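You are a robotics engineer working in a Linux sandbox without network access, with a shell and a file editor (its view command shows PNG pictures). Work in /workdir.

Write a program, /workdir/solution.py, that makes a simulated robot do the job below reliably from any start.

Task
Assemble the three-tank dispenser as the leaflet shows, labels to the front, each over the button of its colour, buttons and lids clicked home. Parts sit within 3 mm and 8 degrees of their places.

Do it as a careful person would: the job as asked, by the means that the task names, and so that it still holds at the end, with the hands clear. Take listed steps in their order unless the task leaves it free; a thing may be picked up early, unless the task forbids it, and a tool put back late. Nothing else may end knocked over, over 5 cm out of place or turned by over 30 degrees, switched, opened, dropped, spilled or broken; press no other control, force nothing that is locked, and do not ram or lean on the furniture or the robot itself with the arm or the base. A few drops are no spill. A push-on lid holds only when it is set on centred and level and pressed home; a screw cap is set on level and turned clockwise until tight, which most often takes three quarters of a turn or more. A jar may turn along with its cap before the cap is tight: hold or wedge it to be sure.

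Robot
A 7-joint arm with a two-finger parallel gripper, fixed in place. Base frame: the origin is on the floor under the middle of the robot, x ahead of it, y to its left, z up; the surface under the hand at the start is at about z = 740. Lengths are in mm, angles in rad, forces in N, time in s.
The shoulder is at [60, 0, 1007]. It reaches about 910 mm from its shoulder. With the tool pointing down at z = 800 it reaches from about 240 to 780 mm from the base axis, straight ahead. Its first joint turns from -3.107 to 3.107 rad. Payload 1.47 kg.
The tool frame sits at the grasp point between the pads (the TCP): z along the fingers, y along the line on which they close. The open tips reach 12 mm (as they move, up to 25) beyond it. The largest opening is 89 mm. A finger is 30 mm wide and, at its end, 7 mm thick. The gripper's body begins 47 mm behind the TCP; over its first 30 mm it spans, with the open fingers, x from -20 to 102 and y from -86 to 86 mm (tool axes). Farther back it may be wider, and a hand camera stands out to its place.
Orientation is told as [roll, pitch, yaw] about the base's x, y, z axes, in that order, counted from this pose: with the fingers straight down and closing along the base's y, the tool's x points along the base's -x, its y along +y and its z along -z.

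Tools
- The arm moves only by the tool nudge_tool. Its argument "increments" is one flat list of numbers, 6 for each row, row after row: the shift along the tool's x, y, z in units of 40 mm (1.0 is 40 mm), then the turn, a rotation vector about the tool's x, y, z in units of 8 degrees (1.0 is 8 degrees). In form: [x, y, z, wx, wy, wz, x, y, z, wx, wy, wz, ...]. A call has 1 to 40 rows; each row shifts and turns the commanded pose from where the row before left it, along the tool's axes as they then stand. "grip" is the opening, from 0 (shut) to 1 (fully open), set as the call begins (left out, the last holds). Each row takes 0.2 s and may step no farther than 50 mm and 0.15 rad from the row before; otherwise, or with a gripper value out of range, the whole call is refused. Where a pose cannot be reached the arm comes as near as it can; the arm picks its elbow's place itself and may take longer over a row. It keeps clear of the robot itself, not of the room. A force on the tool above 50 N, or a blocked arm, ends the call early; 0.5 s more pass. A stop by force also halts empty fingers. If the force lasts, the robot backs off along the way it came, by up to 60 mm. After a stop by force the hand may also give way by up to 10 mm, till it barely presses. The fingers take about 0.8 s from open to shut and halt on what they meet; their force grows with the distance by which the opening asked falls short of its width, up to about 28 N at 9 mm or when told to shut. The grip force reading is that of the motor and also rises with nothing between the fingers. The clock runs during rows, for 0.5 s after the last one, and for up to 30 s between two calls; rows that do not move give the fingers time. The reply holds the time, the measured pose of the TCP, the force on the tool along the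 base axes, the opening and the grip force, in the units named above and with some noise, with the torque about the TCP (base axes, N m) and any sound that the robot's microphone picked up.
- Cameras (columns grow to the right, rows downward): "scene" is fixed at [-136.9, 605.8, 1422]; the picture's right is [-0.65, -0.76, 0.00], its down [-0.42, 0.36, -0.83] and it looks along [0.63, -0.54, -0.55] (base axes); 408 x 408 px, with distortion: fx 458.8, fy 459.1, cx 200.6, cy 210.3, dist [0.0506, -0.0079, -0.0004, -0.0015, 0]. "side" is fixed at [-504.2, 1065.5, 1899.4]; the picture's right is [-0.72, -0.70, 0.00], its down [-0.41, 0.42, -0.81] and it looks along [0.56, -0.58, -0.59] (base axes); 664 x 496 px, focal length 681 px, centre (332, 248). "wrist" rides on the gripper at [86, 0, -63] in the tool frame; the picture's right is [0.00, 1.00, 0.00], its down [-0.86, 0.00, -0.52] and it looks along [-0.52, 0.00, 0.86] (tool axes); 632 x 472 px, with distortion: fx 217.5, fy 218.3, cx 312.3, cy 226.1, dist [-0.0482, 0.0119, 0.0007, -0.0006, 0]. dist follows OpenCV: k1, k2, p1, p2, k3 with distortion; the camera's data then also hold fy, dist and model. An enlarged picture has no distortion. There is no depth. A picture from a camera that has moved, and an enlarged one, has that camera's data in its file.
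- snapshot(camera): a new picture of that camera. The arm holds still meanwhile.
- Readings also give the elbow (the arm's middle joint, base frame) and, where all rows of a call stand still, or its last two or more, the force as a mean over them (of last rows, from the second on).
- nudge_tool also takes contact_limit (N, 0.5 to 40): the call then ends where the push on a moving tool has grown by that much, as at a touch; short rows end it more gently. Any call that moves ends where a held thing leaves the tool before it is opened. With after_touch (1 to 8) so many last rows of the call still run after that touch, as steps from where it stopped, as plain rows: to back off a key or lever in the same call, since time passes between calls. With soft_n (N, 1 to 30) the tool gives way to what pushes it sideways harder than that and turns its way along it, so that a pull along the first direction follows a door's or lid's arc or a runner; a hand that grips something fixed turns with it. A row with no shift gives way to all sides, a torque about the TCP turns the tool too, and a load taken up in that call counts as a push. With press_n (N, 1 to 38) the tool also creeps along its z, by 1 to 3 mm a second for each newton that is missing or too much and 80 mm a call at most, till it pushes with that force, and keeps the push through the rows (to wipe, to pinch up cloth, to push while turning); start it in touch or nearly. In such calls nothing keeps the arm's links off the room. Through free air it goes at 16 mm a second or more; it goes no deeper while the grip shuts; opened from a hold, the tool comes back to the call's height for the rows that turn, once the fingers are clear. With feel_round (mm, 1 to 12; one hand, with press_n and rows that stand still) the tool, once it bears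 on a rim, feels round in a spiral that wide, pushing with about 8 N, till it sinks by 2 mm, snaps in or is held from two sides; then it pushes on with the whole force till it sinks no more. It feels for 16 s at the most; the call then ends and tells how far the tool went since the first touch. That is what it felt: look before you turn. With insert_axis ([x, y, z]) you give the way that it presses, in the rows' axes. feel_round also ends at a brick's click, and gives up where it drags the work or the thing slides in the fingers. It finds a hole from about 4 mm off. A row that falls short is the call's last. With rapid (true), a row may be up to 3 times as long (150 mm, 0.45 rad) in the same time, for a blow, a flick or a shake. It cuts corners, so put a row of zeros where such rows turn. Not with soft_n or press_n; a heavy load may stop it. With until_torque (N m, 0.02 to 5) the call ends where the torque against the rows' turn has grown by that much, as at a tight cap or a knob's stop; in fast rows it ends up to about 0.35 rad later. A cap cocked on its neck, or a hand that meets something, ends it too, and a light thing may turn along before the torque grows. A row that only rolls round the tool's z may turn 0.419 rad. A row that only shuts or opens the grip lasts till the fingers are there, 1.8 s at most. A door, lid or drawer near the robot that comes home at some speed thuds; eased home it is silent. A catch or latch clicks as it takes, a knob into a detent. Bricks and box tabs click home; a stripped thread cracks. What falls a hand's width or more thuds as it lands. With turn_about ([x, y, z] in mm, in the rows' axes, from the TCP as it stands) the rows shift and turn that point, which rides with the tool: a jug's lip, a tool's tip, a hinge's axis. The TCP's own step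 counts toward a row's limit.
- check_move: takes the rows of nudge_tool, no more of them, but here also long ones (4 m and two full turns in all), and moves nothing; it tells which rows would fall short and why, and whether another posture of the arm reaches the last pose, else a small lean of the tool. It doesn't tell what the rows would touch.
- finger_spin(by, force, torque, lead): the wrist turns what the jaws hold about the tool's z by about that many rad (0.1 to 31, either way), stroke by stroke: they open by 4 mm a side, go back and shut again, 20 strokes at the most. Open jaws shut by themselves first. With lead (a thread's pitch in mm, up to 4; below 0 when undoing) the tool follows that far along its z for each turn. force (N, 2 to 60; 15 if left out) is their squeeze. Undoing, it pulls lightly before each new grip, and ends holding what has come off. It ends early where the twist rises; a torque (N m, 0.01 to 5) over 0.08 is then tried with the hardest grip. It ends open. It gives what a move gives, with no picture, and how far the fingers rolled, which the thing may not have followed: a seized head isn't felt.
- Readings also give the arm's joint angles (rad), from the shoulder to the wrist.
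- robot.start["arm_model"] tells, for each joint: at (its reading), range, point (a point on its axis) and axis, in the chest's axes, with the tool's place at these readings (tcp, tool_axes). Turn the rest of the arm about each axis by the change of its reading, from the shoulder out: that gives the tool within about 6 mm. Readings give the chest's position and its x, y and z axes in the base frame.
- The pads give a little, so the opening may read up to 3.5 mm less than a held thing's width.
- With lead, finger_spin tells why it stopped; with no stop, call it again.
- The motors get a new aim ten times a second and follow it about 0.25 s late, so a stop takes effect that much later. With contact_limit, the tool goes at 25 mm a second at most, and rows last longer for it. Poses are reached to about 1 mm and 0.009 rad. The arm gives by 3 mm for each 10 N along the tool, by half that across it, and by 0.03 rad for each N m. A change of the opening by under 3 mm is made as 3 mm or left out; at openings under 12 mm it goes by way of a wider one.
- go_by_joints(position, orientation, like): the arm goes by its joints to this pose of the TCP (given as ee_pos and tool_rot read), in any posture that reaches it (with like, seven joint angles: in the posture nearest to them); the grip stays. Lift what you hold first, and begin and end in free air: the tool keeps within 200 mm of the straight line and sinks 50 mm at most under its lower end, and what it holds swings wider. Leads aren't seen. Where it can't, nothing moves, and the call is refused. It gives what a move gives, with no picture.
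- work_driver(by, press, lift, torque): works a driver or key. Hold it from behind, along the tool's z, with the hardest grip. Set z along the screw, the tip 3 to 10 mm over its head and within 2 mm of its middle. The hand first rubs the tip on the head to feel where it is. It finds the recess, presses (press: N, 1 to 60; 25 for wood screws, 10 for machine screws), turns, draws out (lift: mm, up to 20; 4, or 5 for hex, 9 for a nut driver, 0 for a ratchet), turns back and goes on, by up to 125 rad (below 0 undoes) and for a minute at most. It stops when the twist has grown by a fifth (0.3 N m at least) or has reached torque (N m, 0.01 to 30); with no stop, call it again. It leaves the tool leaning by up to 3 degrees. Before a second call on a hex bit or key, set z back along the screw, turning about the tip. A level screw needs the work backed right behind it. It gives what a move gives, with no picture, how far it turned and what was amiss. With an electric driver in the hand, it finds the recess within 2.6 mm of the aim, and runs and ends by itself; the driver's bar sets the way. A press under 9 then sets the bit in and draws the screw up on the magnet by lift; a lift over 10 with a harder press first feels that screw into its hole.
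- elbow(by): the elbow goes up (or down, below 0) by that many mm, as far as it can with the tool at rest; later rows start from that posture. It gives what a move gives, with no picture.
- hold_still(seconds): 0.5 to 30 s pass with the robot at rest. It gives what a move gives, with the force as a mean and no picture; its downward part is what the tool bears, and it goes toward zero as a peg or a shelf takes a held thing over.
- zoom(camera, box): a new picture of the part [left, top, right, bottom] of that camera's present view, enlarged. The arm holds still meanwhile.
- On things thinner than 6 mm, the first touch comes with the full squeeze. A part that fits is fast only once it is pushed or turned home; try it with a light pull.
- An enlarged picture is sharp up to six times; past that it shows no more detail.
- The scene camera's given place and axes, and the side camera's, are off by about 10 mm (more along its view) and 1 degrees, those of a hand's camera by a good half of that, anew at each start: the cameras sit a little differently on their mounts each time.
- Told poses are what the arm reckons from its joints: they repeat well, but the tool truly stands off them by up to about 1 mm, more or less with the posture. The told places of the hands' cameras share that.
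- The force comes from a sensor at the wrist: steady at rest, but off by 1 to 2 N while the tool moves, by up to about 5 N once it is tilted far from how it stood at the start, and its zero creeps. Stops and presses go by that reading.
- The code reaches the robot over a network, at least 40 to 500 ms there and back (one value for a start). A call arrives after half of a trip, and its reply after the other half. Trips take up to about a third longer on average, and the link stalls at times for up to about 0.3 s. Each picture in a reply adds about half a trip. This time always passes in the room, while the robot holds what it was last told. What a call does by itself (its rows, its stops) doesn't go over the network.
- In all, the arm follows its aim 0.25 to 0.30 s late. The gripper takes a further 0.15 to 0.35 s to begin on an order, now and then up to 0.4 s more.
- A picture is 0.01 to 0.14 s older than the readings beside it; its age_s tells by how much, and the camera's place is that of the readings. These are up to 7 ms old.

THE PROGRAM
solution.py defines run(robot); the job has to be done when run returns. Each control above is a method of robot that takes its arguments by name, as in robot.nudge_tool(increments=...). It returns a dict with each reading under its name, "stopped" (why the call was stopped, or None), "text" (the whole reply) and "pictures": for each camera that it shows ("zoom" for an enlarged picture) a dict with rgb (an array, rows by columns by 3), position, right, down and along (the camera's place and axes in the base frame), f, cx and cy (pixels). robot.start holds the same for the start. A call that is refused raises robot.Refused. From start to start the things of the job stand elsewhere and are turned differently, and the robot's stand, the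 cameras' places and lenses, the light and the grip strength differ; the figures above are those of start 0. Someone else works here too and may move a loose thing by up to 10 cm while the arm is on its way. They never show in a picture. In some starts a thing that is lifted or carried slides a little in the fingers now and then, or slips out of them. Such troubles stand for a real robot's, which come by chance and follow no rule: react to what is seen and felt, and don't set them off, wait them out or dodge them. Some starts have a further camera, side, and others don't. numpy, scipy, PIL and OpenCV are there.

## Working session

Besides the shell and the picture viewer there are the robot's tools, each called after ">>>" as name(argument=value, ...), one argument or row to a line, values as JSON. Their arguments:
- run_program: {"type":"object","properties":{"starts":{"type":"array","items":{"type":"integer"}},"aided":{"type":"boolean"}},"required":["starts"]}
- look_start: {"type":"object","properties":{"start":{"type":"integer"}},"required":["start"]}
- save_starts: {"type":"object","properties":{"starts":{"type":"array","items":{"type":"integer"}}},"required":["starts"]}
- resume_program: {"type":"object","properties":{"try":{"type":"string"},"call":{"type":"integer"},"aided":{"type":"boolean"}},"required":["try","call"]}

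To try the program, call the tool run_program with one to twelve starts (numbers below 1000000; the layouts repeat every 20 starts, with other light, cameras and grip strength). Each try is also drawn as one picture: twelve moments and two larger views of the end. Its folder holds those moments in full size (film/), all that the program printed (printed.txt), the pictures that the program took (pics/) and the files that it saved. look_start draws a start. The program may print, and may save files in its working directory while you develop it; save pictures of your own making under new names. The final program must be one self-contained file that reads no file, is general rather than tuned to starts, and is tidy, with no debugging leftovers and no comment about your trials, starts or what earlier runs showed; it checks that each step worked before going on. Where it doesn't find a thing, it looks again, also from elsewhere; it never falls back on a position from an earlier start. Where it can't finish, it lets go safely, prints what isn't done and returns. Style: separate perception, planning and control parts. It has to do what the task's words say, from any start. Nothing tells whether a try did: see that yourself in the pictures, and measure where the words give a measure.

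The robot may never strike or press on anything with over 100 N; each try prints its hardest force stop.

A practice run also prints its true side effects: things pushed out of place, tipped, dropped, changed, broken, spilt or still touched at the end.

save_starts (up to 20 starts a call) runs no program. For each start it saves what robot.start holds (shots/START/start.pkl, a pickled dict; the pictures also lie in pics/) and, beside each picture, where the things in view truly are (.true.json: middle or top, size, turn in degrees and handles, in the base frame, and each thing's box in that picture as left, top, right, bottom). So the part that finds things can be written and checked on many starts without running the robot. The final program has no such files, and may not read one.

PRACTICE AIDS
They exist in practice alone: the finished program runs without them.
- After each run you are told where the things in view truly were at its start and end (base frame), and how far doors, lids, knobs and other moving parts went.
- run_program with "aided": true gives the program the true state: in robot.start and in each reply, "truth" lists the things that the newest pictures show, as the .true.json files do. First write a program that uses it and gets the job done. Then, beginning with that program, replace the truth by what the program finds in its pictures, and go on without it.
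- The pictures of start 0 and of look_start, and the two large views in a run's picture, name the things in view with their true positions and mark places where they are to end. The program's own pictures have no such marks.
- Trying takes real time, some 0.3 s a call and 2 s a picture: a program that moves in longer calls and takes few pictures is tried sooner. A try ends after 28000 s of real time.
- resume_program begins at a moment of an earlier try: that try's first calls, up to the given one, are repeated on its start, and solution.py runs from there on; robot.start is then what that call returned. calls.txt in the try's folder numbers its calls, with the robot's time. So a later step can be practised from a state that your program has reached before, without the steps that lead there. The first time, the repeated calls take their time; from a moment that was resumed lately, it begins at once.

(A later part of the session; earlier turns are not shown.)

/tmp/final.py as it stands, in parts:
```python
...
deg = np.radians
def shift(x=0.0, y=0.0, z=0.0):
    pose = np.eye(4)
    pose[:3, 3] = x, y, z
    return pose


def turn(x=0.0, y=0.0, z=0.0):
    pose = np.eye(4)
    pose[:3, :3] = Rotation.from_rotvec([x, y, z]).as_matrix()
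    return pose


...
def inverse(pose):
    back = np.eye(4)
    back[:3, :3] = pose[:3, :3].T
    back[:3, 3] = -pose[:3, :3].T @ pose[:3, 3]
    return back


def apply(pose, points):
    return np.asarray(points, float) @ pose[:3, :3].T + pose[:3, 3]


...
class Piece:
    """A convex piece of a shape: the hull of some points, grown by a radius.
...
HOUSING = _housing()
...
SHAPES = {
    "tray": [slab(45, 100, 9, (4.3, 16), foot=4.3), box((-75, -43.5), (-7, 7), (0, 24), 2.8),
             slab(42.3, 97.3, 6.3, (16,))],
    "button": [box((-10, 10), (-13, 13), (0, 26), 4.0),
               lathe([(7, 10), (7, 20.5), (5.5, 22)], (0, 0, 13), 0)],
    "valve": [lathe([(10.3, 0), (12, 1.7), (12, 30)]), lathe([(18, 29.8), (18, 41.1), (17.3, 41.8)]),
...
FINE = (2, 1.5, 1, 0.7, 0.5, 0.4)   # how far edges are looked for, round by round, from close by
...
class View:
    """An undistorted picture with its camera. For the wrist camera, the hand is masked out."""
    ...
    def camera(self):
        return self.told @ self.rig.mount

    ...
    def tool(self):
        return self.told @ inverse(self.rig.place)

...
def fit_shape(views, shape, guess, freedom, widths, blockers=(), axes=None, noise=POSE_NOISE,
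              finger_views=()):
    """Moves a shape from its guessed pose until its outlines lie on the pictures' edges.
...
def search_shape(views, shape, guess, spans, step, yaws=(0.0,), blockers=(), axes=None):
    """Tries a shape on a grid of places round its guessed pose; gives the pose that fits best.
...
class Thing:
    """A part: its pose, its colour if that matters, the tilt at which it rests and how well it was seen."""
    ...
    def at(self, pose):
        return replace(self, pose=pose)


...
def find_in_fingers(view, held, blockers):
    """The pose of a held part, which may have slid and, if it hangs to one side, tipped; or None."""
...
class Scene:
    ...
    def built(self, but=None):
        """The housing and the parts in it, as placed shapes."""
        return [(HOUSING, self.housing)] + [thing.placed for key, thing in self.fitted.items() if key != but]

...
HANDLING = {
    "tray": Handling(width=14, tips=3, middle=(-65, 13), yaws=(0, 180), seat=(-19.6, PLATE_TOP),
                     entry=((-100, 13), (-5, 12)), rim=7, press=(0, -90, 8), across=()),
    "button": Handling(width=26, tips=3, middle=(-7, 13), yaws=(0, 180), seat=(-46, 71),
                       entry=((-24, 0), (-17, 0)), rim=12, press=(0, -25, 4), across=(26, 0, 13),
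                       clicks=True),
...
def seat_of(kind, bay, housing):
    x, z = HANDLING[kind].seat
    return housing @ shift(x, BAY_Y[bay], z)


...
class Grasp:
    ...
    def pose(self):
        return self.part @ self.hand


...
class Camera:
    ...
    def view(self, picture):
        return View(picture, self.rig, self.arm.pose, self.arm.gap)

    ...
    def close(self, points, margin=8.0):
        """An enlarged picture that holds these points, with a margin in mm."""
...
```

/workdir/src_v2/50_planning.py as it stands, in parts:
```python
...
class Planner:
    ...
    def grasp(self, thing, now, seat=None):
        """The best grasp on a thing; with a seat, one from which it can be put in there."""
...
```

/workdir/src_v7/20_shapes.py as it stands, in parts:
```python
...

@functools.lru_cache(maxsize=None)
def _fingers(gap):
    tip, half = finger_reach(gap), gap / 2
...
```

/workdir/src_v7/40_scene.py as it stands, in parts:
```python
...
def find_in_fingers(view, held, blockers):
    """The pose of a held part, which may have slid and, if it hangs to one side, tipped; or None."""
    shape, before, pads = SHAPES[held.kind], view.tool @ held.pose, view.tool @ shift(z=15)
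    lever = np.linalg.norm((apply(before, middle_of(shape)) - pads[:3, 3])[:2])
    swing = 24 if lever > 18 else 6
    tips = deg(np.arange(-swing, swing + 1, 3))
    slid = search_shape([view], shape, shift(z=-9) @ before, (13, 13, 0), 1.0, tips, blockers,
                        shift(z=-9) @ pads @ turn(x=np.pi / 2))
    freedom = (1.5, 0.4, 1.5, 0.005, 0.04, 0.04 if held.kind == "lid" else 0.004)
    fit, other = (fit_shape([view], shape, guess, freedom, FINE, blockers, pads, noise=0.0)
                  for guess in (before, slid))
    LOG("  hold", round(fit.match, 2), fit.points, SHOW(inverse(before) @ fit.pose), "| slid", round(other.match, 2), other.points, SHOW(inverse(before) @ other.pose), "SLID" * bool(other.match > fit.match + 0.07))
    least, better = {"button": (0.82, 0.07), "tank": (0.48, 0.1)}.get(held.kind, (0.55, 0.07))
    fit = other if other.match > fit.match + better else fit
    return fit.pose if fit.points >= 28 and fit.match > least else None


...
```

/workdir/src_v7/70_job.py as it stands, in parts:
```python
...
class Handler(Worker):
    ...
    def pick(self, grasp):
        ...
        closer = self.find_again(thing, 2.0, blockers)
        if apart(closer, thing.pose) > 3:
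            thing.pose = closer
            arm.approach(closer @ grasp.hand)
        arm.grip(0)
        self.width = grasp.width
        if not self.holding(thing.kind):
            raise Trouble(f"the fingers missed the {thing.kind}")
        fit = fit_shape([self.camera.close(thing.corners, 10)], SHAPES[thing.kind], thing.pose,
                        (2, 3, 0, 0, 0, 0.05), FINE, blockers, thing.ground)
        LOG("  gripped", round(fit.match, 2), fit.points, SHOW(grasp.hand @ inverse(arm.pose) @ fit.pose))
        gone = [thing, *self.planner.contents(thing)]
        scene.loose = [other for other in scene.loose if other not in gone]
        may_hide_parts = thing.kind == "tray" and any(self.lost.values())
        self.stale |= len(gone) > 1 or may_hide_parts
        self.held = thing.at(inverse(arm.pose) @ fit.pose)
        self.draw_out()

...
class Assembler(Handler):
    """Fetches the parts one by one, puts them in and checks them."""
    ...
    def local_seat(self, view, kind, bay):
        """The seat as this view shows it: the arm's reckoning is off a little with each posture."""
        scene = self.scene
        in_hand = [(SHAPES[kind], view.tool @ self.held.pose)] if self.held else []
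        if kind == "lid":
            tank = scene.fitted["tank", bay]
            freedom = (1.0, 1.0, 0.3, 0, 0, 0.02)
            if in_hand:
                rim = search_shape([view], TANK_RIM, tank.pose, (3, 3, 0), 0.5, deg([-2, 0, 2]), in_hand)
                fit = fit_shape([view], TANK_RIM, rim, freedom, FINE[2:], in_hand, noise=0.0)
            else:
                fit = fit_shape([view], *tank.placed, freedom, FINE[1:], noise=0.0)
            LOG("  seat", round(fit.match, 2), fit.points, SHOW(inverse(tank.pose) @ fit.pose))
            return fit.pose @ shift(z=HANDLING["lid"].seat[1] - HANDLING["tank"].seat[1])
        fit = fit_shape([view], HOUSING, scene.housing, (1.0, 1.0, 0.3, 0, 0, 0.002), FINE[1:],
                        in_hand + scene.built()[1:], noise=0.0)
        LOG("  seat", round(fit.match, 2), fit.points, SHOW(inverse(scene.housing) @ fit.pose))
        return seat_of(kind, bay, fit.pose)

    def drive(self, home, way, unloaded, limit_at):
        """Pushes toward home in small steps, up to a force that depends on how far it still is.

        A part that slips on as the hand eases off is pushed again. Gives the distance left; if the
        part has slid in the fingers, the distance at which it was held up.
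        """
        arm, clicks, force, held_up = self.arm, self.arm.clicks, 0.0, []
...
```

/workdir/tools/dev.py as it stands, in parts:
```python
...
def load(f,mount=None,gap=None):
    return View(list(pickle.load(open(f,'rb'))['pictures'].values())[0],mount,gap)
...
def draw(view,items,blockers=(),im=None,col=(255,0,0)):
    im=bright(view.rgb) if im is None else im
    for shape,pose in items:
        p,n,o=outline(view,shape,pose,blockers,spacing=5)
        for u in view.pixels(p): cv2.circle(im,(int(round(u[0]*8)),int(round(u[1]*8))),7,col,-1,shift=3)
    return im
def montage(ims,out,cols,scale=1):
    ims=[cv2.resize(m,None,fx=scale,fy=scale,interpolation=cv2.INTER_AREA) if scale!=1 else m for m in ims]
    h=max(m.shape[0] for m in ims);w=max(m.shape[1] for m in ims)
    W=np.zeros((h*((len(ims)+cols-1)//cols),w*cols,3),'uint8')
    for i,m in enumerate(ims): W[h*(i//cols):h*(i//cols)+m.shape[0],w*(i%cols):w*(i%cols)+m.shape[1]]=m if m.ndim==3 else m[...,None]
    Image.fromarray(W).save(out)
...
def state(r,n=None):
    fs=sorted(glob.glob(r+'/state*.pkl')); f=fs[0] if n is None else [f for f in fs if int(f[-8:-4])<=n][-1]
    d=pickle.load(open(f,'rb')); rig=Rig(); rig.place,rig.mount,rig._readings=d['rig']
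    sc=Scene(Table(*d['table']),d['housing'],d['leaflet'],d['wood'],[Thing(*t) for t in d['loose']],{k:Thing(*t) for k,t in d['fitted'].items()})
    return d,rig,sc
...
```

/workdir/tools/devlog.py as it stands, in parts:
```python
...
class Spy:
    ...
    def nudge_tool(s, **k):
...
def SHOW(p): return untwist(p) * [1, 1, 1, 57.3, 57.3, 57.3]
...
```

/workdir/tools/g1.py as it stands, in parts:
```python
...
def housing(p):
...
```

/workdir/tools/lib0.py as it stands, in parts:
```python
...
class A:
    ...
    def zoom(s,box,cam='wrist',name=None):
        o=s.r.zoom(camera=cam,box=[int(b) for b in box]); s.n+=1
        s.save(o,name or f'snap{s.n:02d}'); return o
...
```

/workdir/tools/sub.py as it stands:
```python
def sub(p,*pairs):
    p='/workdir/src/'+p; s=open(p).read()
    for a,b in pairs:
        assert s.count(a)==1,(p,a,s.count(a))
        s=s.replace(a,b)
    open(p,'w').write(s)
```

```bash
cd /workdir; cat > tools/ringaim.py <<'EOF'
exec(open('/workdir/tools/dev.py').read())
def view_of(r,n,rig):
    d=pickle.load(open(f'{r}/p{n:04d}.pkl','rb')); p=dict(d['pictures']['p']); p['rgb']=cv2.imdecode(p['rgb'],1)
    v=View(p,rig,d['tool'],d['gap']); v.truth=d['truth']; return v
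def cases():
    out=[]
    for f in sorted(glob.glob('runs/0*/log.txt')):
        r=f[:-8]
        if not glob.glob(r+'/state*.pkl'): continue
        step=None; z=None; pick=None; first=False
        for l in open(f):
            m=re.match(r'#(\d+) zoom',l)
            if m: z=int(m[1])
            if l.startswith('====='): step=l.split()[1:]
            if l.startswith('PICK'): kind=l.split()[1]; tilt=l.split()[2]
            if l.startswith('ASIDE'): first=False
            if l.startswith('  gripped'): pick=z; first=kind=='ring' and tilt=='0' and step[0]=='ring'
            if l.startswith('  hold') and first: out.append((r,pick,z,int(step[1]))); first=False
    return out
def near(v,name,p):
    t=[t for t in v.truth or [] if t['name']==name]
    return t and min((np.array(x['centre']) for x in t),key=lambda c:np.linalg.norm(c-p))
def data():
    for r,a,b,bay in cases():
        try: d,rig,sc=state(r,a)
        except Exception as e: continue
        va,vb=view_of(r,a,rig),view_of(r,b,rig)
        if not va.truth: continue
        seat=seat_of('ring',bay,sc.housing)
        ra=near(va,'seal ring',apply(va.tool,[0,0,22])); rb=near(vb,'seal ring',apply(vb.tool,[0,0,22])); pin=near(vb,'valve',seat[:3,3])
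        if len(ra)==0 or len(rb)==0 or len(pin)==0 or abs(ra[2]-744)>2 or np.linalg.norm((rb-pin)[:2])>15: continue
        yield r,va,vb,sc,bay,ra,rb,pin
EOF
cat > /tmp/a1.py <<'EOF'
exec(open('/workdir/tools/ringaim.py').read())
rows=[]
for r,va,vb,sc,bay,ra,rb,pin in data():
    g=shift(ra[0],ra[1],sc.table.height); th=Thing('ring',g)
    fit=fit_shape([va],SHAPES['ring'],g,(2,3,0,0,0,0.05),FINE,[],th.ground)
    held=th.at(inverse(va.tool)@fit.pose); p0=vb.tool@held.pose
    p1=find_in_fingers(vb,held,sc.built())
    if p1 is None: continue
    h=fit_shape([vb],HOUSING,sc.housing,(1,1,.3,0,0,.002),FINE[1:],[(SHAPES['ring'],p1)]+sc.built()[1:],noise=0.0)
    seat=seat_of('ring',bay,h.pose); R=sc.housing[:3,:3]
    c=lambda p: apply(p,[0,0,4.])
    e0=((c(p0)-seat[:3,3])-(rb-pin))@R; e1=((c(p1)-seat[:3,3])-(rb-pin))@R
    tilt=np.degrees(np.arcsin((vb.tool[:3,2]@R)[0]))
    rows.append(np.r_[e0[:2],e1[:2],((seat[:3,3]-pin)@R)[:2],(c(p1)-c(p0))@R,(c(p1)-rb)@R])
    print(r[5:],bay,'gap',vb.gap if hasattr(vb,'gap') else '','tilt %.0f'%tilt,'miss(pick)',e0[:2].round(1),'miss(now)',e1[:2].round(1),'seat',rows[-1][4:6].round(1),'refit',rows[-1][6:9].round(1))
rows=np.array(rows); print(len(rows),'mean',rows.mean(0),'\nsd',rows.std(0))
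EOF
time python3 /tmp/a1.py 2>&1 | tail -70
```

```text
025_start15 0 gap  tilt 0 miss(pick) [0.6 0.5] miss(now) [1.3 0.6] seat [ 0.1 -0.6] refit [ 0.6  0.1 -1. ]
025_start15 1 gap  tilt 8 miss(pick) [1.7 0.4] miss(now) [2.2 0.4] seat [-0.3 -0.5] refit [ 0.5  0.  -0.4]
025_start15 2 gap  tilt 16 miss(pick) [1.3 0.2] miss(now) [1.6 0. ] seat [-0.4 -1. ] refit [ 0.4 -0.1 -0.6]
025_start17 0 gap  tilt -0 miss(pick) [ 0.6 -0.9] miss(now) [ 1.2 -1. ] seat [1.  0.3] refit [ 0.6 -0.1 -0.9]
025_start17 1 gap  tilt 0 miss(pick) [-0.4 -0.1] miss(now) [ 0.3 -0.3] seat [ 1.2 -0.8] refit [ 0.8 -0.2 -0.4]
025_start17 2 gap  tilt 0 miss(pick) [1.4 1.5] miss(now) [2.1 1.5] seat [-0.3 -1.6] refit [ 0.7 -0.  -1.1]
025_start18 0 gap  tilt 0 miss(pick) [0.6 0.5] miss(now) [1.1 0.5] seat [0.4 0.9] refit [ 0.5 -0.  -0.7]
025_start18 1 gap  tilt 8 miss(pick) [ 0.3 -0.9] miss(now) [ 0.9 -1.1] seat [1.9 1.4] refit [ 0.6 -0.2 -0.6]
025_start18 2 gap  tilt -0 miss(pick) [ 1.1 -0.3] miss(now) [ 1.6 -0.2] seat [0.4 0.9] refit [ 0.5  0.2 -1. ]
025_start19 0 gap  tilt 0 miss(pick) [ 0.5 -0.1] miss(now) [0.9 0. ] seat [ 0.8 -1. ] refit [ 0.3  0.1 -0.2]
025_start19 1 gap  tilt -0 miss(pick) [0.8 0.1] miss(now) [1.3 0.2] seat [-0.1 -1.4] refit [ 0.5  0.1 -0.3]
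025_start19 2 gap  tilt 8 miss(pick) [0.4 0.2] miss(now) [0.9 0.2] seat [ 0.4 -1.2] refit [ 0.5 -0.1 -0.3]
025_start2 0 gap  tilt -0 miss(pick) [0.3 0.9] miss(now) [0.9 0.8] seat [-0.3 -0.5] refit [ 0.6 -0.1 -1.1]
025_start2 1 gap  tilt 8 miss(pick) [ 1.6 -0.2] miss(now) [ 1.4 -0.2] seat [-0.8  0.3] refit [-0.2 -0.  -1.1]
025_start2 2 gap  tilt -0 miss(pick) [1.4 0.6] miss(now) [1.8 0.4] seat [-0.2 -0.6] refit [ 0.4 -0.2 -1.3]
025_start5 0 gap  tilt -0 miss(pick) [ 0.8 -0.1] miss(now) [ 1.5 -0.1] seat [-0.6 -0.4] refit [ 0.7 -0.  -1.3]
025_start5 0 gap  tilt -0 miss(pick) [1.6 0. ] miss(now) [ 2.2 -0.1] seat [-1.3 -0.5] refit [ 0.6 -0.1 -1. ]
025_start5 1 gap  tilt 0 miss(pick) [ 0.2 -0.2] miss(now) [1.  0.1] seat [-0.2 -0.3] refit [ 0.8  0.3 -1.4]
025_start5 2 gap  tilt 24 miss(pick) [ 0.  -0.3] miss(now) [ 0.5 -0.3] seat [0.4 0.8] refit [ 0.5 -0.  -0.8]
026_start21 0 gap  tilt 0 miss(pick) [-1.  -0.3] miss(now) [-0.4 -0.2] seat [2.5 1.2] refit [ 0.6  0.1 -0.8]
026_start21 1 gap  tilt 8 miss(pick) [ 0.3 -1. ] miss(now) [ 0.9 -1. ] seat [1.7 2.3] refit [ 0.5  0.  -0.5]
026_start21 2 gap  tilt 30 miss(pick) [ 0.9 -0.4] miss(now) [ 0.7 -0.4] seat [1.2 1.4] refit [-0.2 -0.   0. ]
026_start27 0 gap  tilt -0 miss(pick) [2.1 0.1] miss(now) [2.9 0.1] seat [-1.8  0.3] refit [ 0.8  0.  -1.5]
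026_start27 1 gap  tilt 8 miss(pick) [ 1.6 -0.2] miss(now) [ 2.  -0.1] seat [-1.2  0.5] refit [ 0.4  0.1 -1.2]
026_start27 2 gap  tilt 16 miss(pick) [0.5 1.6] miss(now) [1.  1.7] seat [-0.2 -0.5] refit [ 0.5  0.1 -1. ]
026_start30 0 gap  tilt -0 miss(pick) [-0.5 -0.1] miss(now) [ 0.3 -0.1] seat [ 1.3 -1. ] refit [ 0.9 -0.1 -1.6]
026_start30 1 gap  tilt 16 miss(pick) [ 0.5 -0.4] miss(now) [ 1.1 -0.3] seat [0.4 0.2] refit [ 0.6  0.1 -0.9]
026_start30 2 gap  tilt 8 miss(pick) [1.4 0.1] miss(now) [1.5 0.2] seat [-0.5 -0.6] refit [ 0.1  0.  -1.2]
026_start33 0 gap  tilt 0 miss(pick) [-0.4 -0.1] miss(now) [ 0.2 -0.2] seat [ 1.2 -0. ] refit [ 0.7 -0.1 -0.9]
026_start33 1 gap  tilt -8 miss(pick) [0.5 0.3] miss(now) [ 1.5 -0.2] seat [ 0.2 -0.1] refit [ 1.  -0.5 -1.2]
026_start33 2 gap  tilt 0 miss(pick) [1.4 1.2] miss(now) [2.1 1.1] seat [ 0.1 -1.1] refit [ 0.7 -0.1 -0.9]
029_start20 0 gap  tilt 0 miss(pick) [-0.7  0.3] miss(now) [-0.1  0.3] seat [ 1.  -0.6] refit [ 0.6  0.  -0.9]
029_start20 1 gap  tilt -0 miss(pick) [-0.1  0.4] miss(now) [0.3 0.3] seat [ 0.8 -0.6] refit [ 0.4 -0.1 -0.4]
029_start20 2 gap  tilt 0 miss(pick) [ 0.4 -0.8] miss(now) [ 0.8 -0.7] seat [0.1 0.3] refit [ 0.4  0.  -0.6]
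029_start23 0 gap  tilt 0 miss(pick) [ 0.5 -1.9] miss(now) [ 1.1 -1.8] seat [0.3 1. ] refit [ 0.6  0.2 -1.4]
029_start23 1 gap  tilt -0 miss(pick) [ 0.3 -1.3] miss(now) [ 1.1 -1.2] seat [0.4 0.6] refit [ 0.8  0.1 -1.5]
029_start23 2 gap  tilt -0 miss(pick) [ 0.7 -0.3] miss(now) [ 1.4 -0.4] seat [ 0.5 -0.6] refit [ 0.7 -0.1 -1.4]
029_start28 0 gap  tilt 0 miss(pick) [0.2 0.4] miss(now) [0.9 0.6] seat [ 0.6 -0.9] refit [ 0.7  0.1 -1.1]
029_start28 1 gap  tilt 0 miss(pick) [-0.5 -0.9] miss(now) [ 0.1 -0.9] seat [1.7 0.3] refit [ 0.6 -0.  -1. ]
029_start28 2 gap  tilt 0 miss(pick) [0.7 0.3] miss(now) [1.4 0.2] seat [ 0.6 -1.4] refit [ 0.7 -0.1 -1. ]
029_start31 0 gap  tilt -0 miss(pick) [0.1 0.3] miss(now) [1.  0.4] seat [ 1.3 -0.6] refit [ 0.9  0.  -0.5]
029_start31 1 gap  tilt -0 miss(pick) [ 0.3 -0. ] miss(now) [ 1.  -0.1] seat [ 1.4 -0.2] refit [ 0.7 -0.  -1. ]
029_start39 0 gap  tilt 0 miss(pick) [ 0.2 -0.4] miss(now) [ 0.7 -0.3] seat [2.7 0.5] refit [ 0.6  0.1 -0.7]
029_start39 1 gap  tilt -1 miss(pick) [0.4 0.2] miss(now) [1.1 0.2] seat [ 2.1 -0.2] refit [ 0.7 -0.  -0.7]
030_start20 0 gap  tilt -0 miss(pick) [ 0.8 -0. ] miss(now) [ 1.2 -0.1] seat [-0.2 -0.9] refit [ 0.3 -0.1 -0.6]
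030_start20 1 gap  tilt 0 miss(pick) [ 1.  -0.8] miss(now) [ 1.4 -0.9] seat [-0.3  0.6] refit [ 0.4 -0.1 -0.6]
030_start20 2 gap  tilt -0 miss(pick) [0.9 1. ] miss(now) [1.4 0.9] seat [-0.3 -0.8] refit [ 0.5 -0.1 -0.7]
030_start21 0 gap  tilt -0 miss(pick) [-0.2 -0.5] miss(now) [ 0.7 -0.3] seat [1.4 1.5] refit [ 0.9  0.2 -1.3]
030_start21 1 gap  tilt 8 miss(pick) [0.1 0.4] miss(now) [0.6 0.4] seat [1.6 1.1] refit [ 0.5  0.  -0.7]
030_start21 2 gap  tilt 30 miss(pick) [2.1 0.5] miss(now) [1.9 0.5] seat [0.7 0.6] refit [-0.1 -0.  -0. ]
030_start26 0 gap  tilt -0 miss(pick) [ 1.2 -0.7] miss(now) [ 1.7 -0.7] seat [0.3 0.8] refit [ 0.5 -0.1 -1. ]
030_start26 1 gap  tilt 0 miss(pick) [ 2.  -0.4] miss(now) [ 2.5 -0.3] seat [-0.7  0.7] refit [ 0.5  0.1 -1.1]
030_start26 2 gap  tilt 24 miss(pick) [2.  0.1] miss(now) [ 2.1 -0. ] seat [-0.5 -0.1] refit [ 0.2 -0.2 -0.4]
030_start26 2 gap  tilt 0 miss(pick) [1.9 0.6] miss(now) [2.3 0.7] seat [-0.7 -0.1] refit [ 0.4  0.1 -1. ]
031_start27 0 gap  tilt -0 miss(pick) [0.1 0.2] miss(now) [0.9 0.4] seat [-0.6  0.6] refit [ 0.8  0.2 -1.6]
031_start27 1 gap  tilt 8 miss(pick) [2.6 0.1] miss(now) [3.  0.2] seat [-2.   1.1] refit [ 0.5  0.1 -1.2]
033_start42 0 gap  tilt -0 miss(pick) [0.7 0.7] miss(now) [1.4 0.6] seat [ 0.2 -0.5] refit [ 0.8 -0.1 -1.2]
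033_start42 1 gap  tilt 8 miss(pick) [ 1.  -1.2] miss(now) [ 1.3 -1.2] seat [0.3 0.5] refit [ 0.4  0.  -1. ]
033_start43 0 gap  tilt -0 miss(pick) [1.2 0.3] miss(now) [1.7 0.3] seat [ 0.4 -0.1] refit [ 0.5  0.  -0.9]
033_start43 1 gap  tilt -0 miss(pick) [ 1.3 -1.7] miss(now) [ 1.8 -1.7] seat [0.1 1. ] refit [ 0.5 -0.  -0.9]
033_start43 2 gap  tilt 0 miss(pick) [-0.6  0.8] miss(now) [-0.2  0.8] seat [ 1.1 -0.4] refit [ 0.5  0.  -0.6]
036_start42 0 gap  tilt -3 miss(pick) [ 0.9 -0. ] miss(now) [ 1.8 -0.1] seat [ 0.1 -0.6] refit [ 0.9 -0.1 -1.7]
036_start42 1 gap  tilt 8 miss(pick) [ 0.4 -0.2] miss(now) [ 0.8 -0.2] seat [0.2 0.1] refit [ 0.4 -0.  -0.9]
036_start42 1 gap  tilt -0 miss(pick) [ 1.9 -0.9] miss(now) [ 2.4 -1. ] seat [-0.7  0.5] refit [ 0.5 -0.  -1. ]
036_start42 2 gap  tilt -0 miss(pick) [-0.7  0.8] miss(now) [-0.3  0.7] seat [ 1.  -0.6] refit [ 0.4 -0.1 -0.9]
043_start42 0 gap  tilt 0 miss(pick) [0.7 0. ] miss(now) [ 1.4 -0.1] seat [ 0.2 -0.7] refit [ 0.7 -0.1 -1.2]
043_start42 1 gap  tilt 8 miss(pick) [ 0.6 -0.4] miss(now) [ 0.9 -0.5] seat [0.3 0.3] refit [ 0.3 -0.1 -0.8]
043_start42 2 gap  tilt 0 miss(pick) [-0.2  0.6] miss(now) [0.3 0.6] seat [ 0.9 -0.7] refit [ 0.5 -0.  -1.1]
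123 mean [ 0.68 -0.13  1.24 -0.13  0.48  0.22  0.55  0.   -0.91  1.72  0.09 -0.9 ] 
sd [0.73 0.66 0.72 0.65 0.94 0.83 0.25 0.11 0.57 0.7  0.73 0.56]
real	0m25.392s
user	0m25.035s
sys	0m0.510s
```

```bash
cd /workdir; sed -n '/^def lathe/,/^def /p;/^class Piece/,/^def [a-z]/p' src/10_geometry.py; grep -n "^FINE\|^POSE_NOISE" src/*.py; cat > /tmp/a2.py <<'EOF'
exec(open('/workdir/tools/ringaim.py').read())
D=list(data()); ims=[]
for r,va,vb,sc,bay,ra,rb,pin in [D[-1],D[-12],D[-30]]:
    n=None
    g=shift(ra[0],ra[1],sc.table.height); th=Thing('ring',g)
    fit=fit_shape([va],SHAPES['ring'],g,(2,3,0,0,0,0.05),FINE,[],th.ground)
    held=th.at(inverse(va.tool)@fit.pose); p0=vb.tool@held.pose
    G=lambda v:((v.rgb/np.percentile(v.rgb,99)).clip(0,1)**0.55*255).astype('uint8')
    ims+=[draw(va,[(SHAPES['ring'],fit.pose)],im=G(va))[:,80:560],draw(vb,[(SHAPES['ring'],p0),sc.fitted['valve',bay].placed],im=G(vb))[:,80:560]]
montage([ims[i] for i in (0,2,4,1,3,5)],'view/ringfit.png',3,0.9)
EOF
python3 /tmp/a2.py
```

```text
class Piece:
    """A convex piece of a shape: the hull of some points, grown by a radius.

    A flat piece is only an outline on a face; a solid one also hides what lies behind it.
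    """

    def __init__(self, points, radius=0.0, drawn=True):
        self.points, self.radius, self.drawn = np.asarray(points, float), radius, drawn
        self.solid = np.linalg.matrix_rank(self.points - self.points[0], 1e-6) == 3
        if self.solid:
            planes = ConvexHull(self.points).equations
            self.planes = planes[np.unique(planes.round(4), axis=0, return_index=True)[1]]
            self.planes[:, 3] -= radius

    def depth(self, points):
        """About the distance of points from the piece; negative inside."""
        return (points @ self.planes[:, :3].T + self.planes[:, 3]).max(-1)

    def hides(self, eye, points, skin=0.35):
        """Tells which points the piece, less a thin skin, hides from the eye."""
        start = self.planes[:, :3] @ eye + self.planes[:, 3] + skin
        slope = (points - eye) @ self.planes[:, :3].T
        slope[np.abs(slope) < 1e-9] = 1e-9
        cut = -start / slope
        enter = np.where(slope < 0, cut, 0.0).max(1).clip(0)
        return enter < np.where(slope > 0, cut, 1.0).min(1).clip(None, 1)


def depth_in(shape, points):
def lathe(profile, at=(0, 0, 0), axis=2, sides=32, **more):
    """A round piece from (radius, height) pairs, about the z axis or the x axis."""
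    angle = np.arange(sides) * 2 * np.pi / sides
    points = np.array([(r * np.cos(a), r * np.sin(a), h) for r, h in profile for a in angle])
    return Piece(np.roll(points, 1 if axis == 0 else 0, 1) + at, **more)


def slab(half_x, half_y, corner, heights, foot=0.0):
src/30_vision.py:9:POSE_NOISE = np.array([0.3, 0.3, 0.3, 0.0008, 0.0008, 0.0008])
src/30_vision.py:12:FINE = (2, 1.5, 1, 0.7, 0.5, 0.4)   # how far edges are looked for, round by round, from close by
```

View /workdir/view/ringfit.png

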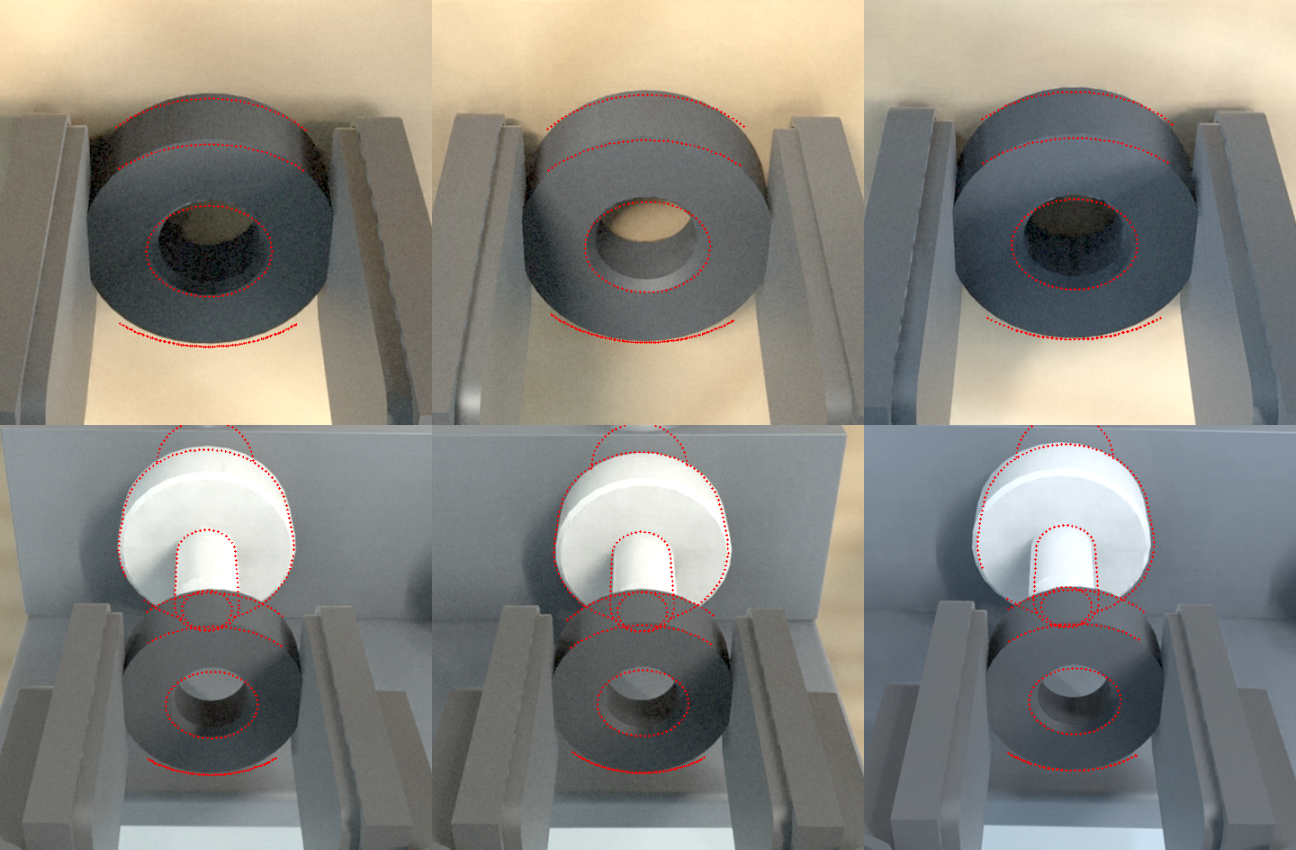

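```bash
cd /workdir; cat > /tmp/a3.py <<'EOF'
exec(open('/workdir/tools/ringaim.py').read())
RING=SHAPES['ring']
def oval(sx,sy): return [Piece(p.points*(sx,sy,1)) for p in RING]
V={'round':(1,1),'1/.94':(1,.94),'1/.9':(1,.9),'1.015/.92':(1.015,.92),'1.03/.9':(1.03,.9),'1.02/.88':(1.02,.88)}
res={k:[] for k in V}; c=lambda p: apply(p,[0,0,4.]); seats=[]
for r,va,vb,sc,bay,ra,rb,pin in data():
    g=shift(ra[0],ra[1],sc.table.height); th=Thing('ring',g); R=sc.housing[:3,:3]
    yaw=np.arctan2(-va.tool[0,1],va.tool[1,1]); g=g@turn(z=yaw); th=Thing('ring',g)
    seat=None
    for k,s in V.items():
        sh=oval(*s); SHAPES['ring']=sh
        fit=fit_shape([va],sh,g,(2,3,0,0,0,0.0),FINE,[],th.ground)
        held=th.at(inverse(va.tool)@fit.pose); p0=vb.tool@held.pose
        f1=fit_shape([vb],sh,p0,(1.5,.4,1.5,.005,.04,.004),FINE,sc.built(),vb.tool@shift(z=15),noise=0.0); p1=f1.pose
        if seat is None:
            if f1.match<0.55: break
            h=fit_shape([vb],HOUSING,sc.housing,(1,1,.3,0,0,.002),FINE[1:],[(RING,p1)]+sc.built()[1:],noise=0.0)
            seat=seat_of('ring',bay,h.pose)
            vf=fit_shape([vb],SHAPES['valve'],seat_of('valve',bay,h.pose),(1,1,0,0,0,0),FINE[1:],[(RING,p1)]+sc.built(but=('valve',bay)),noise=0.0)
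            seats.append((vf.match,vf.points))
        E=lambda p,s: (((c(p)-s[:3,3])-(rb-pin))@R)[:2]
        res[k].append(np.r_[fit.match,f1.match,E(p0,seat),E(p1,seat),E(p0,vf.pose),E(p1,vf.pose),((c(p1)-c(p0))@R)[[0,2]]])
print('match0 match1 | pick-housing | refit-housing | pick-valve | refit-valve | refit dx dz')
for k,v in res.items():
    v=np.array(v); print(k,len(v),'\n mean',v.mean(0),'\n sd  ',v.std(0),'\n max',[round(float(np.linalg.norm(v[:,i:i+2],axis=1).max()),1) for i in (2,4,6,8)])
print(np.percentile(seats,[0,5,50,100],axis=0))
EOF
time python3 /tmp/a3.py 2>&1 | tail -40
```

```text
match0 match1 | pick-housing | refit-housing | pick-valve | refit-valve | refit dx dz
round 122 
 mean [ 0.76  0.83  0.66 -0.12  1.19 -0.12  0.51 -0.12  1.04 -0.12  0.53 -0.89] 
 sd   [0.11 0.03 0.73 0.66 0.83 0.65 0.55 0.43 0.65 0.42 0.38 0.39] 
 max [2.5, 3.3, 1.7, 3.0]
1/.94 122 
 mean [ 0.86  0.88  0.15 -0.11  0.3  -0.13 -0.01 -0.11  0.14 -0.13  0.15 -0.07] 
 sd   [0.08 0.03 0.71 0.64 0.84 0.64 0.53 0.4  0.66 0.41 0.35 0.37] 
 max [2.0, 4.5, 1.3, 4.1]
1/.9 122 
 mean [ 0.8   0.88 -0.22 -0.09 -0.47 -0.13 -0.37 -0.09 -0.62 -0.13 -0.26  0.63] 
 sd   [0.11 0.03 0.7  0.64 0.82 0.64 0.54 0.43 0.64 0.4  0.35 0.37] 
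 max [2.1, 4.9, 1.7, 4.5]
1.015/.92 122 
 mean [ 0.85  0.88  0.49 -0.11  0.4  -0.13  0.34 -0.11  0.25 -0.13 -0.09 -0.15] 
 sd   [0.09 0.03 0.71 0.63 0.83 0.64 0.54 0.4  0.65 0.4  0.33 0.37] 
 max [2.3, 4.0, 1.5, 3.6]
1.03/.9 122 
 mean [ 0.76  0.88  0.76 -0.11  0.47 -0.14  0.6  -0.11  0.32 -0.14 -0.28 -0.2 ] 
 sd   [0.12 0.03 0.71 0.64 0.79 0.64 0.55 0.4  0.61 0.4  0.31 0.36] 
 max [2.6, 2.9, 1.9, 2.5]
1.02/.88 122 
 mean [ 0.87  0.88  0.24 -0.11 -0.26 -0.14  0.09 -0.12 -0.41 -0.14 -0.49  0.45] 
 sd   [0.08 0.03 0.7  0.64 0.79 0.64 0.53 0.41 0.62 0.4  0.27 0.37] 
 max [2.0, 3.7, 1.3, 3.3]
[[  0.78  51.  ]
 [  0.8   60.1 ]
 [  0.86  95.5 ]
 [  0.93 176.  ]]
real	0m43.560s
user	0m43.260s
sys	0m0.470s
```

```bash
cd /workdir; cat > /tmp/a4.py <<'EOF'
exec(open('/workdir/tools/ringaim.py').read())
RING=SHAPES['ring']; c=lambda p: apply(p,[0,0,4.]); rng=np.random.default_rng(1)
def oval(sy): return [Piece(p.points*(1,sy,1)) for p in RING]
def refit(view,shape,before,blockers,zfree,widths,better=0.07):
    pads=view.tool@shift(z=15); tips=deg(np.arange(-6,7,3))
    slid=search_shape([view],shape,shift(z=-9)@before,(13,13,0),1.0,tips,blockers,shift(z=-9)@pads@turn(x=np.pi/2))
    out=[]
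    for z,w in zip(zfree,widths):
        fit=fit_shape([view],shape,before,(1.5,.4,z,.005,.04 if z>1 else .01,.004),w,blockers,pads,noise=0.0)
        out.append(fit)
    other=fit_shape([view],shape,slid,(1.5,.4,1.5,.005,.04,.004),FINE,blockers,pads,noise=0.0)
    return [other if other.match>f.match+better else f for f in out],out,other
res=[]
for r,va,vb,sc,bay,ra,rb,pin in data():
    gap=float(re.findall(r'',r)[0] or 0) or vb._gap if hasattr(vb,'_gap') else None
    yaw=np.arctan2(-va.tool[0,1],va.tool[1,1]); g=shift(ra[0],ra[1],sc.table.height)@turn(z=yaw); R=sc.housing[:3,:3]
    sh=oval(.94); fit=fit_shape([va],sh,g,(2,3,0,0,0,0.0),FINE,[],g); p0=vb.tool@inverse(va.tool)@fit.pose
    h=fit_shape([vb],HOUSING,sc.housing,(1,1,.3,0,0,.002),FINE[1:],[(RING,p0)]+sc.built()[1:],noise=0.0)
    vf=fit_shape([vb],SHAPES['valve'],seat_of('valve',bay,h.pose),(1,1,0,0,0,0),FINE[1:],[(RING,p0)]+sc.built(but=('valve',bay)),noise=0.0)
    E=lambda p: (((c(p)-vf.pose[:3,3])-(rb-pin))@R)[:2]
    row=[]
    for j in range(2):
        d=np.zeros(3) if j==0 else R@[rng.uniform(-4,4),0,rng.uniform(0,4)]
        chosen,own,other=refit(vb,sh,shift(*d)@p0,sc.built(),(1.5,1.5,0.3),(FINE,FINE[2:],FINE[2:]))
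        row.append([np.linalg.norm(E(f.pose)) for f in chosen])
        if max(row[-1])>1.9: print(r[5:],bay,'slide',(d@R).round(1),'err',np.round(row[-1],1),'match',[round(f.match,2) for f in own],'other',round(other.match,2),E(other.pose).round(1))
    res.append(row)
res=np.array(res); print('rms',np.sqrt((res**2).mean(0)),'\nmax',res.max(0),'\n>1.9',(res>1.9).sum(0))
EOF
sed -i '/gap=float(re/d' /tmp/a4.py; time python3 /tmp/a4.py 2>&1 | tail -50
```

```text
022_start1 0 slide [-1.4  0.   3.2] err [0.7 0.7 2.7] match [np.float64(0.89), np.float64(0.89), np.float64(0.84)] other 0.89 [ 1.1 -0.5]
022_start3 1 slide [ 2.  -0.   1.1] err [1.6 2.6 2.6] match [np.float64(0.87), np.float64(0.56), np.float64(0.29)] other 0.86 [ 2.6 -0.2]
022_start3 2 slide [-0.1  0.   3.9] err [2.8 2.8 2.8] match [np.float64(0.53), np.float64(0.45), np.float64(0.44)] other 0.86 [ 2.8 -0.1]
022_start4 2 slide [-2.7 -0.   3.9] err [3.6 8.7 8.7] match [np.float64(0.78), np.float64(0.63), np.float64(0.63)] other 0.72 [ 8.7 -0.6]
023_start10 0 slide [0.7 0.  1. ] err [1.1 1.1 2. ] match [np.float64(0.91), np.float64(0.91), np.float64(0.9)] other 0.9 [ 0.1 -0.1]
023_start10 2 slide [0.1 0.  3. ] err [7.4 7.4 7.4] match [np.float64(0.59), np.float64(0.59), np.float64(0.58)] other 0.73 [ 7.4 -0.3]
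023_start11 0 slide [-2.8 -0.   3.3] err [1.1 1.1 2.5] match [np.float64(0.84), np.float64(0.84), np.float64(0.8)] other 0.85 [ 0.7 -0.8]
023_start11 2 slide [-2.5 -0.   3.2] err [1.4 1.4 2.8] match [np.float64(0.88), np.float64(0.88), np.float64(0.86)] other 0.87 [ 0.9 -0.8]
023_start14 2 slide [3.  0.  1.9] err [2.2 2.2 2.2] match [np.float64(0.63), np.float64(0.4), np.float64(0.33)] other 0.86 [ 2.2 -0.1]
024_start15 1 slide [-1.9 -0.   1.7] err [1.3 1.3 2. ] match [np.float64(0.81), np.float64(0.81), np.float64(0.8)] other 0.8 [ 1.  -0.8]
024_start15 2 slide [-3.2 -0.   2.5] err [2.  2.  4.1] match [np.float64(0.86), np.float64(0.86), np.float64(0.82)] other 0.88 [-0.3 -0.4]
024_start16 0 slide [-1.  -0.   2.9] err [0.3 0.3 2.1] match [np.float64(0.86), np.float64(0.86), np.float64(0.81)] other 0.86 [ 0.5 -0.3]
025_start15 1 slide [-1.9 -0.   3.1] err [0.5 0.5 1.9] match [np.float64(0.85), np.float64(0.85), np.float64(0.81)] other 0.84 [2.4 0.3]
025_start19 2 slide [3.8 0.  3.1] err [3.9 3.9 3.9] match [np.float64(0.71), np.float64(0.69), np.float64(0.62)] other 0.82 [ 3.8 -0.5]
025_start2 2 slide [1.5 0.  2. ] err [1.  2.2 2.2] match [np.float64(0.9), np.float64(0.36), np.float64(0.36)] other 0.89 [ 2.1 -0.3]
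025_start5 2 slide [-1.6  0.   3.1] err [3.5 3.5 3.5] match [np.float64(0.61), np.float64(0.61), np.float64(0.61)] other 0.85 [ 3.5 -0.1]
026_start21 2 slide [-1.6 -0.   3.4] err [3.7 3.7 3.7] match [np.float64(0.6), np.float64(0.62), np.float64(0.6)] other 0.89 [3.7 0.1]
026_start27 1 slide [-2.5  0.   1.6] err [0.9 0.9 2. ] match [np.float64(0.77), np.float64(0.77), np.float64(0.76)] other 0.77 [ 2.6 -0.4]
026_start27 2 slide [-2.1  0.   3.4] err [2.6 2.6 2.6] match [np.float64(0.5), np.float64(0.63), np.float64(0.52)] other 0.82 [2.5 0.8]
026_start30 1 slide [ 1.  -0.   2.8] err [1.9 1.9 1.9] match [np.float64(0.53), np.float64(0.39), np.float64(0.39)] other 0.83 [ 1.9 -0.3]
026_start33 2 slide [ 2.1 -0.   1.4] err [1.2 2.7 2.7] match [np.float64(0.87), np.float64(0.21), np.float64(0.2)] other 0.84 [2.6 0.5]
029_start20 1 slide [-0.9  0.   2. ] err [1.  1.  1.9] match [np.float64(0.87), np.float64(0.87), np.float64(0.87)] other 0.8 [ 3.1 -0.1]
029_start20 2 slide [-3.9  0.   2. ] err [1.8 1.9 2.3] match [np.float64(0.9), np.float64(0.89), np.float64(0.89)] other 0.82 [ 3.6 -0.6]
029_start31 1 slide [-1.1  0.   3. ] err [0.4 0.4 2. ] match [np.float64(0.91), np.float64(0.91), np.float64(0.85)] other 0.9 [ 1.5 -0.4]
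030_start20 2 slide [2.3 0.  2.4] err [2.1 2.1 2.1] match [np.float64(0.37), np.float64(0.35), np.float64(0.35)] other 0.88 [2.1 0.2]
030_start21 2 slide [2.3 0.  1. ] err [2.  3.4 3.4] match [np.float64(0.84), np.float64(0.45), np.float64(0.45)] other 0.84 [3.4 0.3]
030_start26 2 slide [ 0.2 -0.   2.4] err [3.8 3.8 3.8] match [np.float64(0.63), np.float64(0.6), np.float64(0.58)] other 0.85 [ 3.7 -0.4]
031_start27 0 slide [1.4 0.  2.3] err [2.8 2.8 2.8] match [np.float64(0.45), np.float64(0.27), np.float64(0.27)] other 0.83 [ 2.8 -0.2]
031_start27 1 slide [-2.7 -0.   3.8] err [1.  2.7 2.7] match [np.float64(0.79), np.float64(0.45), np.float64(0.39)] other 0.79 [2.5 0.8]
033_start42 1 slide [-2.8 -0.   2.9] err [1.4 1.4 3.3] match [np.float64(0.83), np.float64(0.83), np.float64(0.79)] other 0.83 [ 2.  -0.7]
033_start43 2 slide [-2.5  0.   2.1] err [1.5 1.6 2.5] match [np.float64(0.89), np.float64(0.89), np.float64(0.87)] other 0.83 [2.7 1. ]
036_start42 1 slide [1.4 0.  3.4] err [2.2 2.2 2.2] match [np.float64(0.46), np.float64(0.37), np.float64(0.38)] other 0.84 [ 2.2 -0.4]
043_start42 1 slide [-3.3 -0.   2.4] err [1.5 1.5 2.9] match [np.float64(0.82), np.float64(0.82), np.float64(0.79)] other 0.81 [ 2.  -0.2]
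rms [[0.73 0.73 0.72]
 [1.46 1.72 1.96]] 
max [[1.86 1.86 1.86]
 [7.44 8.7  8.7 ]] 
>1.9 [[ 0  0  0]
 [15 19 33]]
real	0m45.743s
user	0m47.156s
sys	0m0.870s
```

```bash
cd /workdir; cat > /tmp/e.py <<'EOF'
exec(open('/workdir/tools/sub.py').read())
sub('20_shapes.py',
('''@functools.lru_cache(maxsize=None)
def resting(kind, tilt):''','''def squeezed(kind, hand):
    """A part's shape in the grip of a hand with this pose in its axes: a rubber ring turns oval."""
    if kind != "ring":
        return SHAPES[kind]
    across = hand[:3, 1]
    return [Piece(piece.points - 0.06 * np.outer(piece.points @ across, across)) for piece in SHAPES[kind]]


@functools.lru_cache(maxsize=None)
def resting(kind, tilt):'''))
sub('40_scene.py',
('''    shape, before, pads = SHAPES[held.kind], view.tool @ held.pose, view.tool @ shift(z=15)
''','''    shape = squeezed(held.kind, inverse(held.pose))
    before, pads = view.tool @ held.pose, view.tool @ shift(z=15)
    sunk = shift(z=-3 if held.kind == "ring" else -9)   # the thin ring can't sink far and still be held
'''),
('''    slid = search_shape([view], shape, shift(z=-9) @ before, (13, 13, 0), 1.0, tips, blockers,
                        shift(z=-9) @ pads @ turn(x=np.pi / 2))
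''','''    slid = search_shape([view], shape, sunk @ before, (13, 13, 0), 1.0, tips, blockers,
                        sunk @ pads @ turn(x=np.pi / 2))
'''))
sub('70_job.py',
('''        fit = fit_shape([self.camera.close(thing.corners, 10)], SHAPES[thing.kind], thing.pose,
''','''        fit = fit_shape([self.camera.close(thing.corners, 10)], squeezed(thing.kind, grasp.hand), thing.pose,
'''),
('''        LOG("  seat", round(fit.match, 2), fit.points, SHOW(inverse(scene.housing) @ fit.pose))
        return seat_of(kind, bay, fit.pose)
''','''        LOG("  seat", round(fit.match, 2), fit.points, SHOW(inverse(scene.housing) @ fit.pose))
        if kind == "ring" and in_hand:   # it has little play on its pin, so the valve itself is aimed at
            valve = fit_shape([view], SHAPES["valve"], seat_of("valve", bay, fit.pose), (1, 1, 0, 0, 0, 0),
                              FINE[1:], in_hand + scene.built(but=("valve", bay)), noise=0.0)
            LOG("  valve", round(valve.match, 2), valve.points, SHOW(inverse(seat_of("valve", bay, fit.pose)) @ valve.pose))
            if valve.match > 0.6:
                return valve.pose @ shift(z=HANDLING["ring"].seat[1] - HANDLING["valve"].seat[1])
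        return seat_of(kind, bay, fit.pose)
'''))
EOF
python3 /tmp/e.py; grep -n "squeezed" src/*.py
cat > /tmp/a5.py <<'EOF'
exec(open('/workdir/tools/ringaim.py').read())
c=lambda p: apply(p,[0,0,4.]); rng=np.random.default_rng(1); res=[]; job=Assembler.__new__(Assembler)
for r,va,vb,sc,bay,ra,rb,pin in data():
    g=shift(ra[0],ra[1],sc.table.height)@turn(z=rng.uniform(-3,3)); R=sc.housing[:3,:3]; th=Thing('ring',g)
    fit=fit_shape([va],squeezed('ring',inverse(g)@va.tool),g,(2,3,0,0,0,0.05),FINE,[],th.ground)
    p0=vb.tool@inverse(va.tool)@fit.pose; row=[]; job.scene=sc
    for j in range(2):
        d=np.zeros(3) if j==0 else R@[rng.uniform(-4,4),0,rng.uniform(0,5)]
        p=find_in_fingers(vb,th.at(inverse(vb.tool)@shift(*d)@p0),sc.built())
        if p is None: row.append([np.nan]*2); print(r,j,'none'); continue
        job.held=th.at(inverse(vb.tool)@p); seat=job.local_seat(vb,'ring',bay)
        row.append((((c(p)-seat[:3,3])-(rb-pin))@R)[:2])
    res.append(row)
res=np.array(res); n=np.linalg.norm(res,axis=2)
print(len(res),'mean',np.nanmean(res,0).ravel(),'sd',np.nanstd(res,0).ravel(),'max',np.nanmax(n,0),'>1.9',(n>1.9).sum(0))
EOF
time python3 /tmp/a5.py 2>&1 | tail
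```

```text
src/20_shapes.py:115:def squeezed(kind, hand):
src/40_scene.py:335:    shape = squeezed(held.kind, inverse(held.pose))
src/70_job.py:55:        fit = fit_shape([self.camera.close(thing.corners, 10)], squeezed(thing.kind, grasp.hand), thing.pose,
src/70_job.py:299:        The grip is eased first: squeezed hard between the fingers and the pin, a ring can spring off.
123 mean [ 0.18 -0.13 -0.04 -0.13] sd [0.56 0.4  1.06 0.4 ] max [1.99 4.53] >1.9 [1 8]
real	0m45.169s
user	0m46.471s
sys	0m0.888s
```

```bash
cd /workdir; cat > solution.py <<'EOF'
import numpy as np
from scipy.spatial.transform import Rotation
def run(robot):
    o = robot.start
    R = Rotation.from_euler("xyz", o["tool_rot"]).as_matrix() @ np.diag([-1, 1, -1])
    down = R.T @ [0, 0, -1]
    row = lambda mm: list(down * mm / 40) + [0, 0, 0]
    for mm in (4, 1, 1, 1, 1, 1, 1, 1, 1, 1):
        o = robot.nudge_tool(increments=row(mm) + row(0) * 2)
        z = robot.zoom(camera="wrist", box=[252, 215, 378, 310])
        print(o["ee_pos"], o.get("mean force", o["force"]), o["moment"], o["finger_gap"], o["grip_force"], (o["stopped"] or "")[:30],
              [(t["centre"], t["tilt"]) for t in z["truth"] if t["name"] == "seal ring" and abs(t["centre"][1] + 235) < 30])
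EOF
```

```text
(no output)
```

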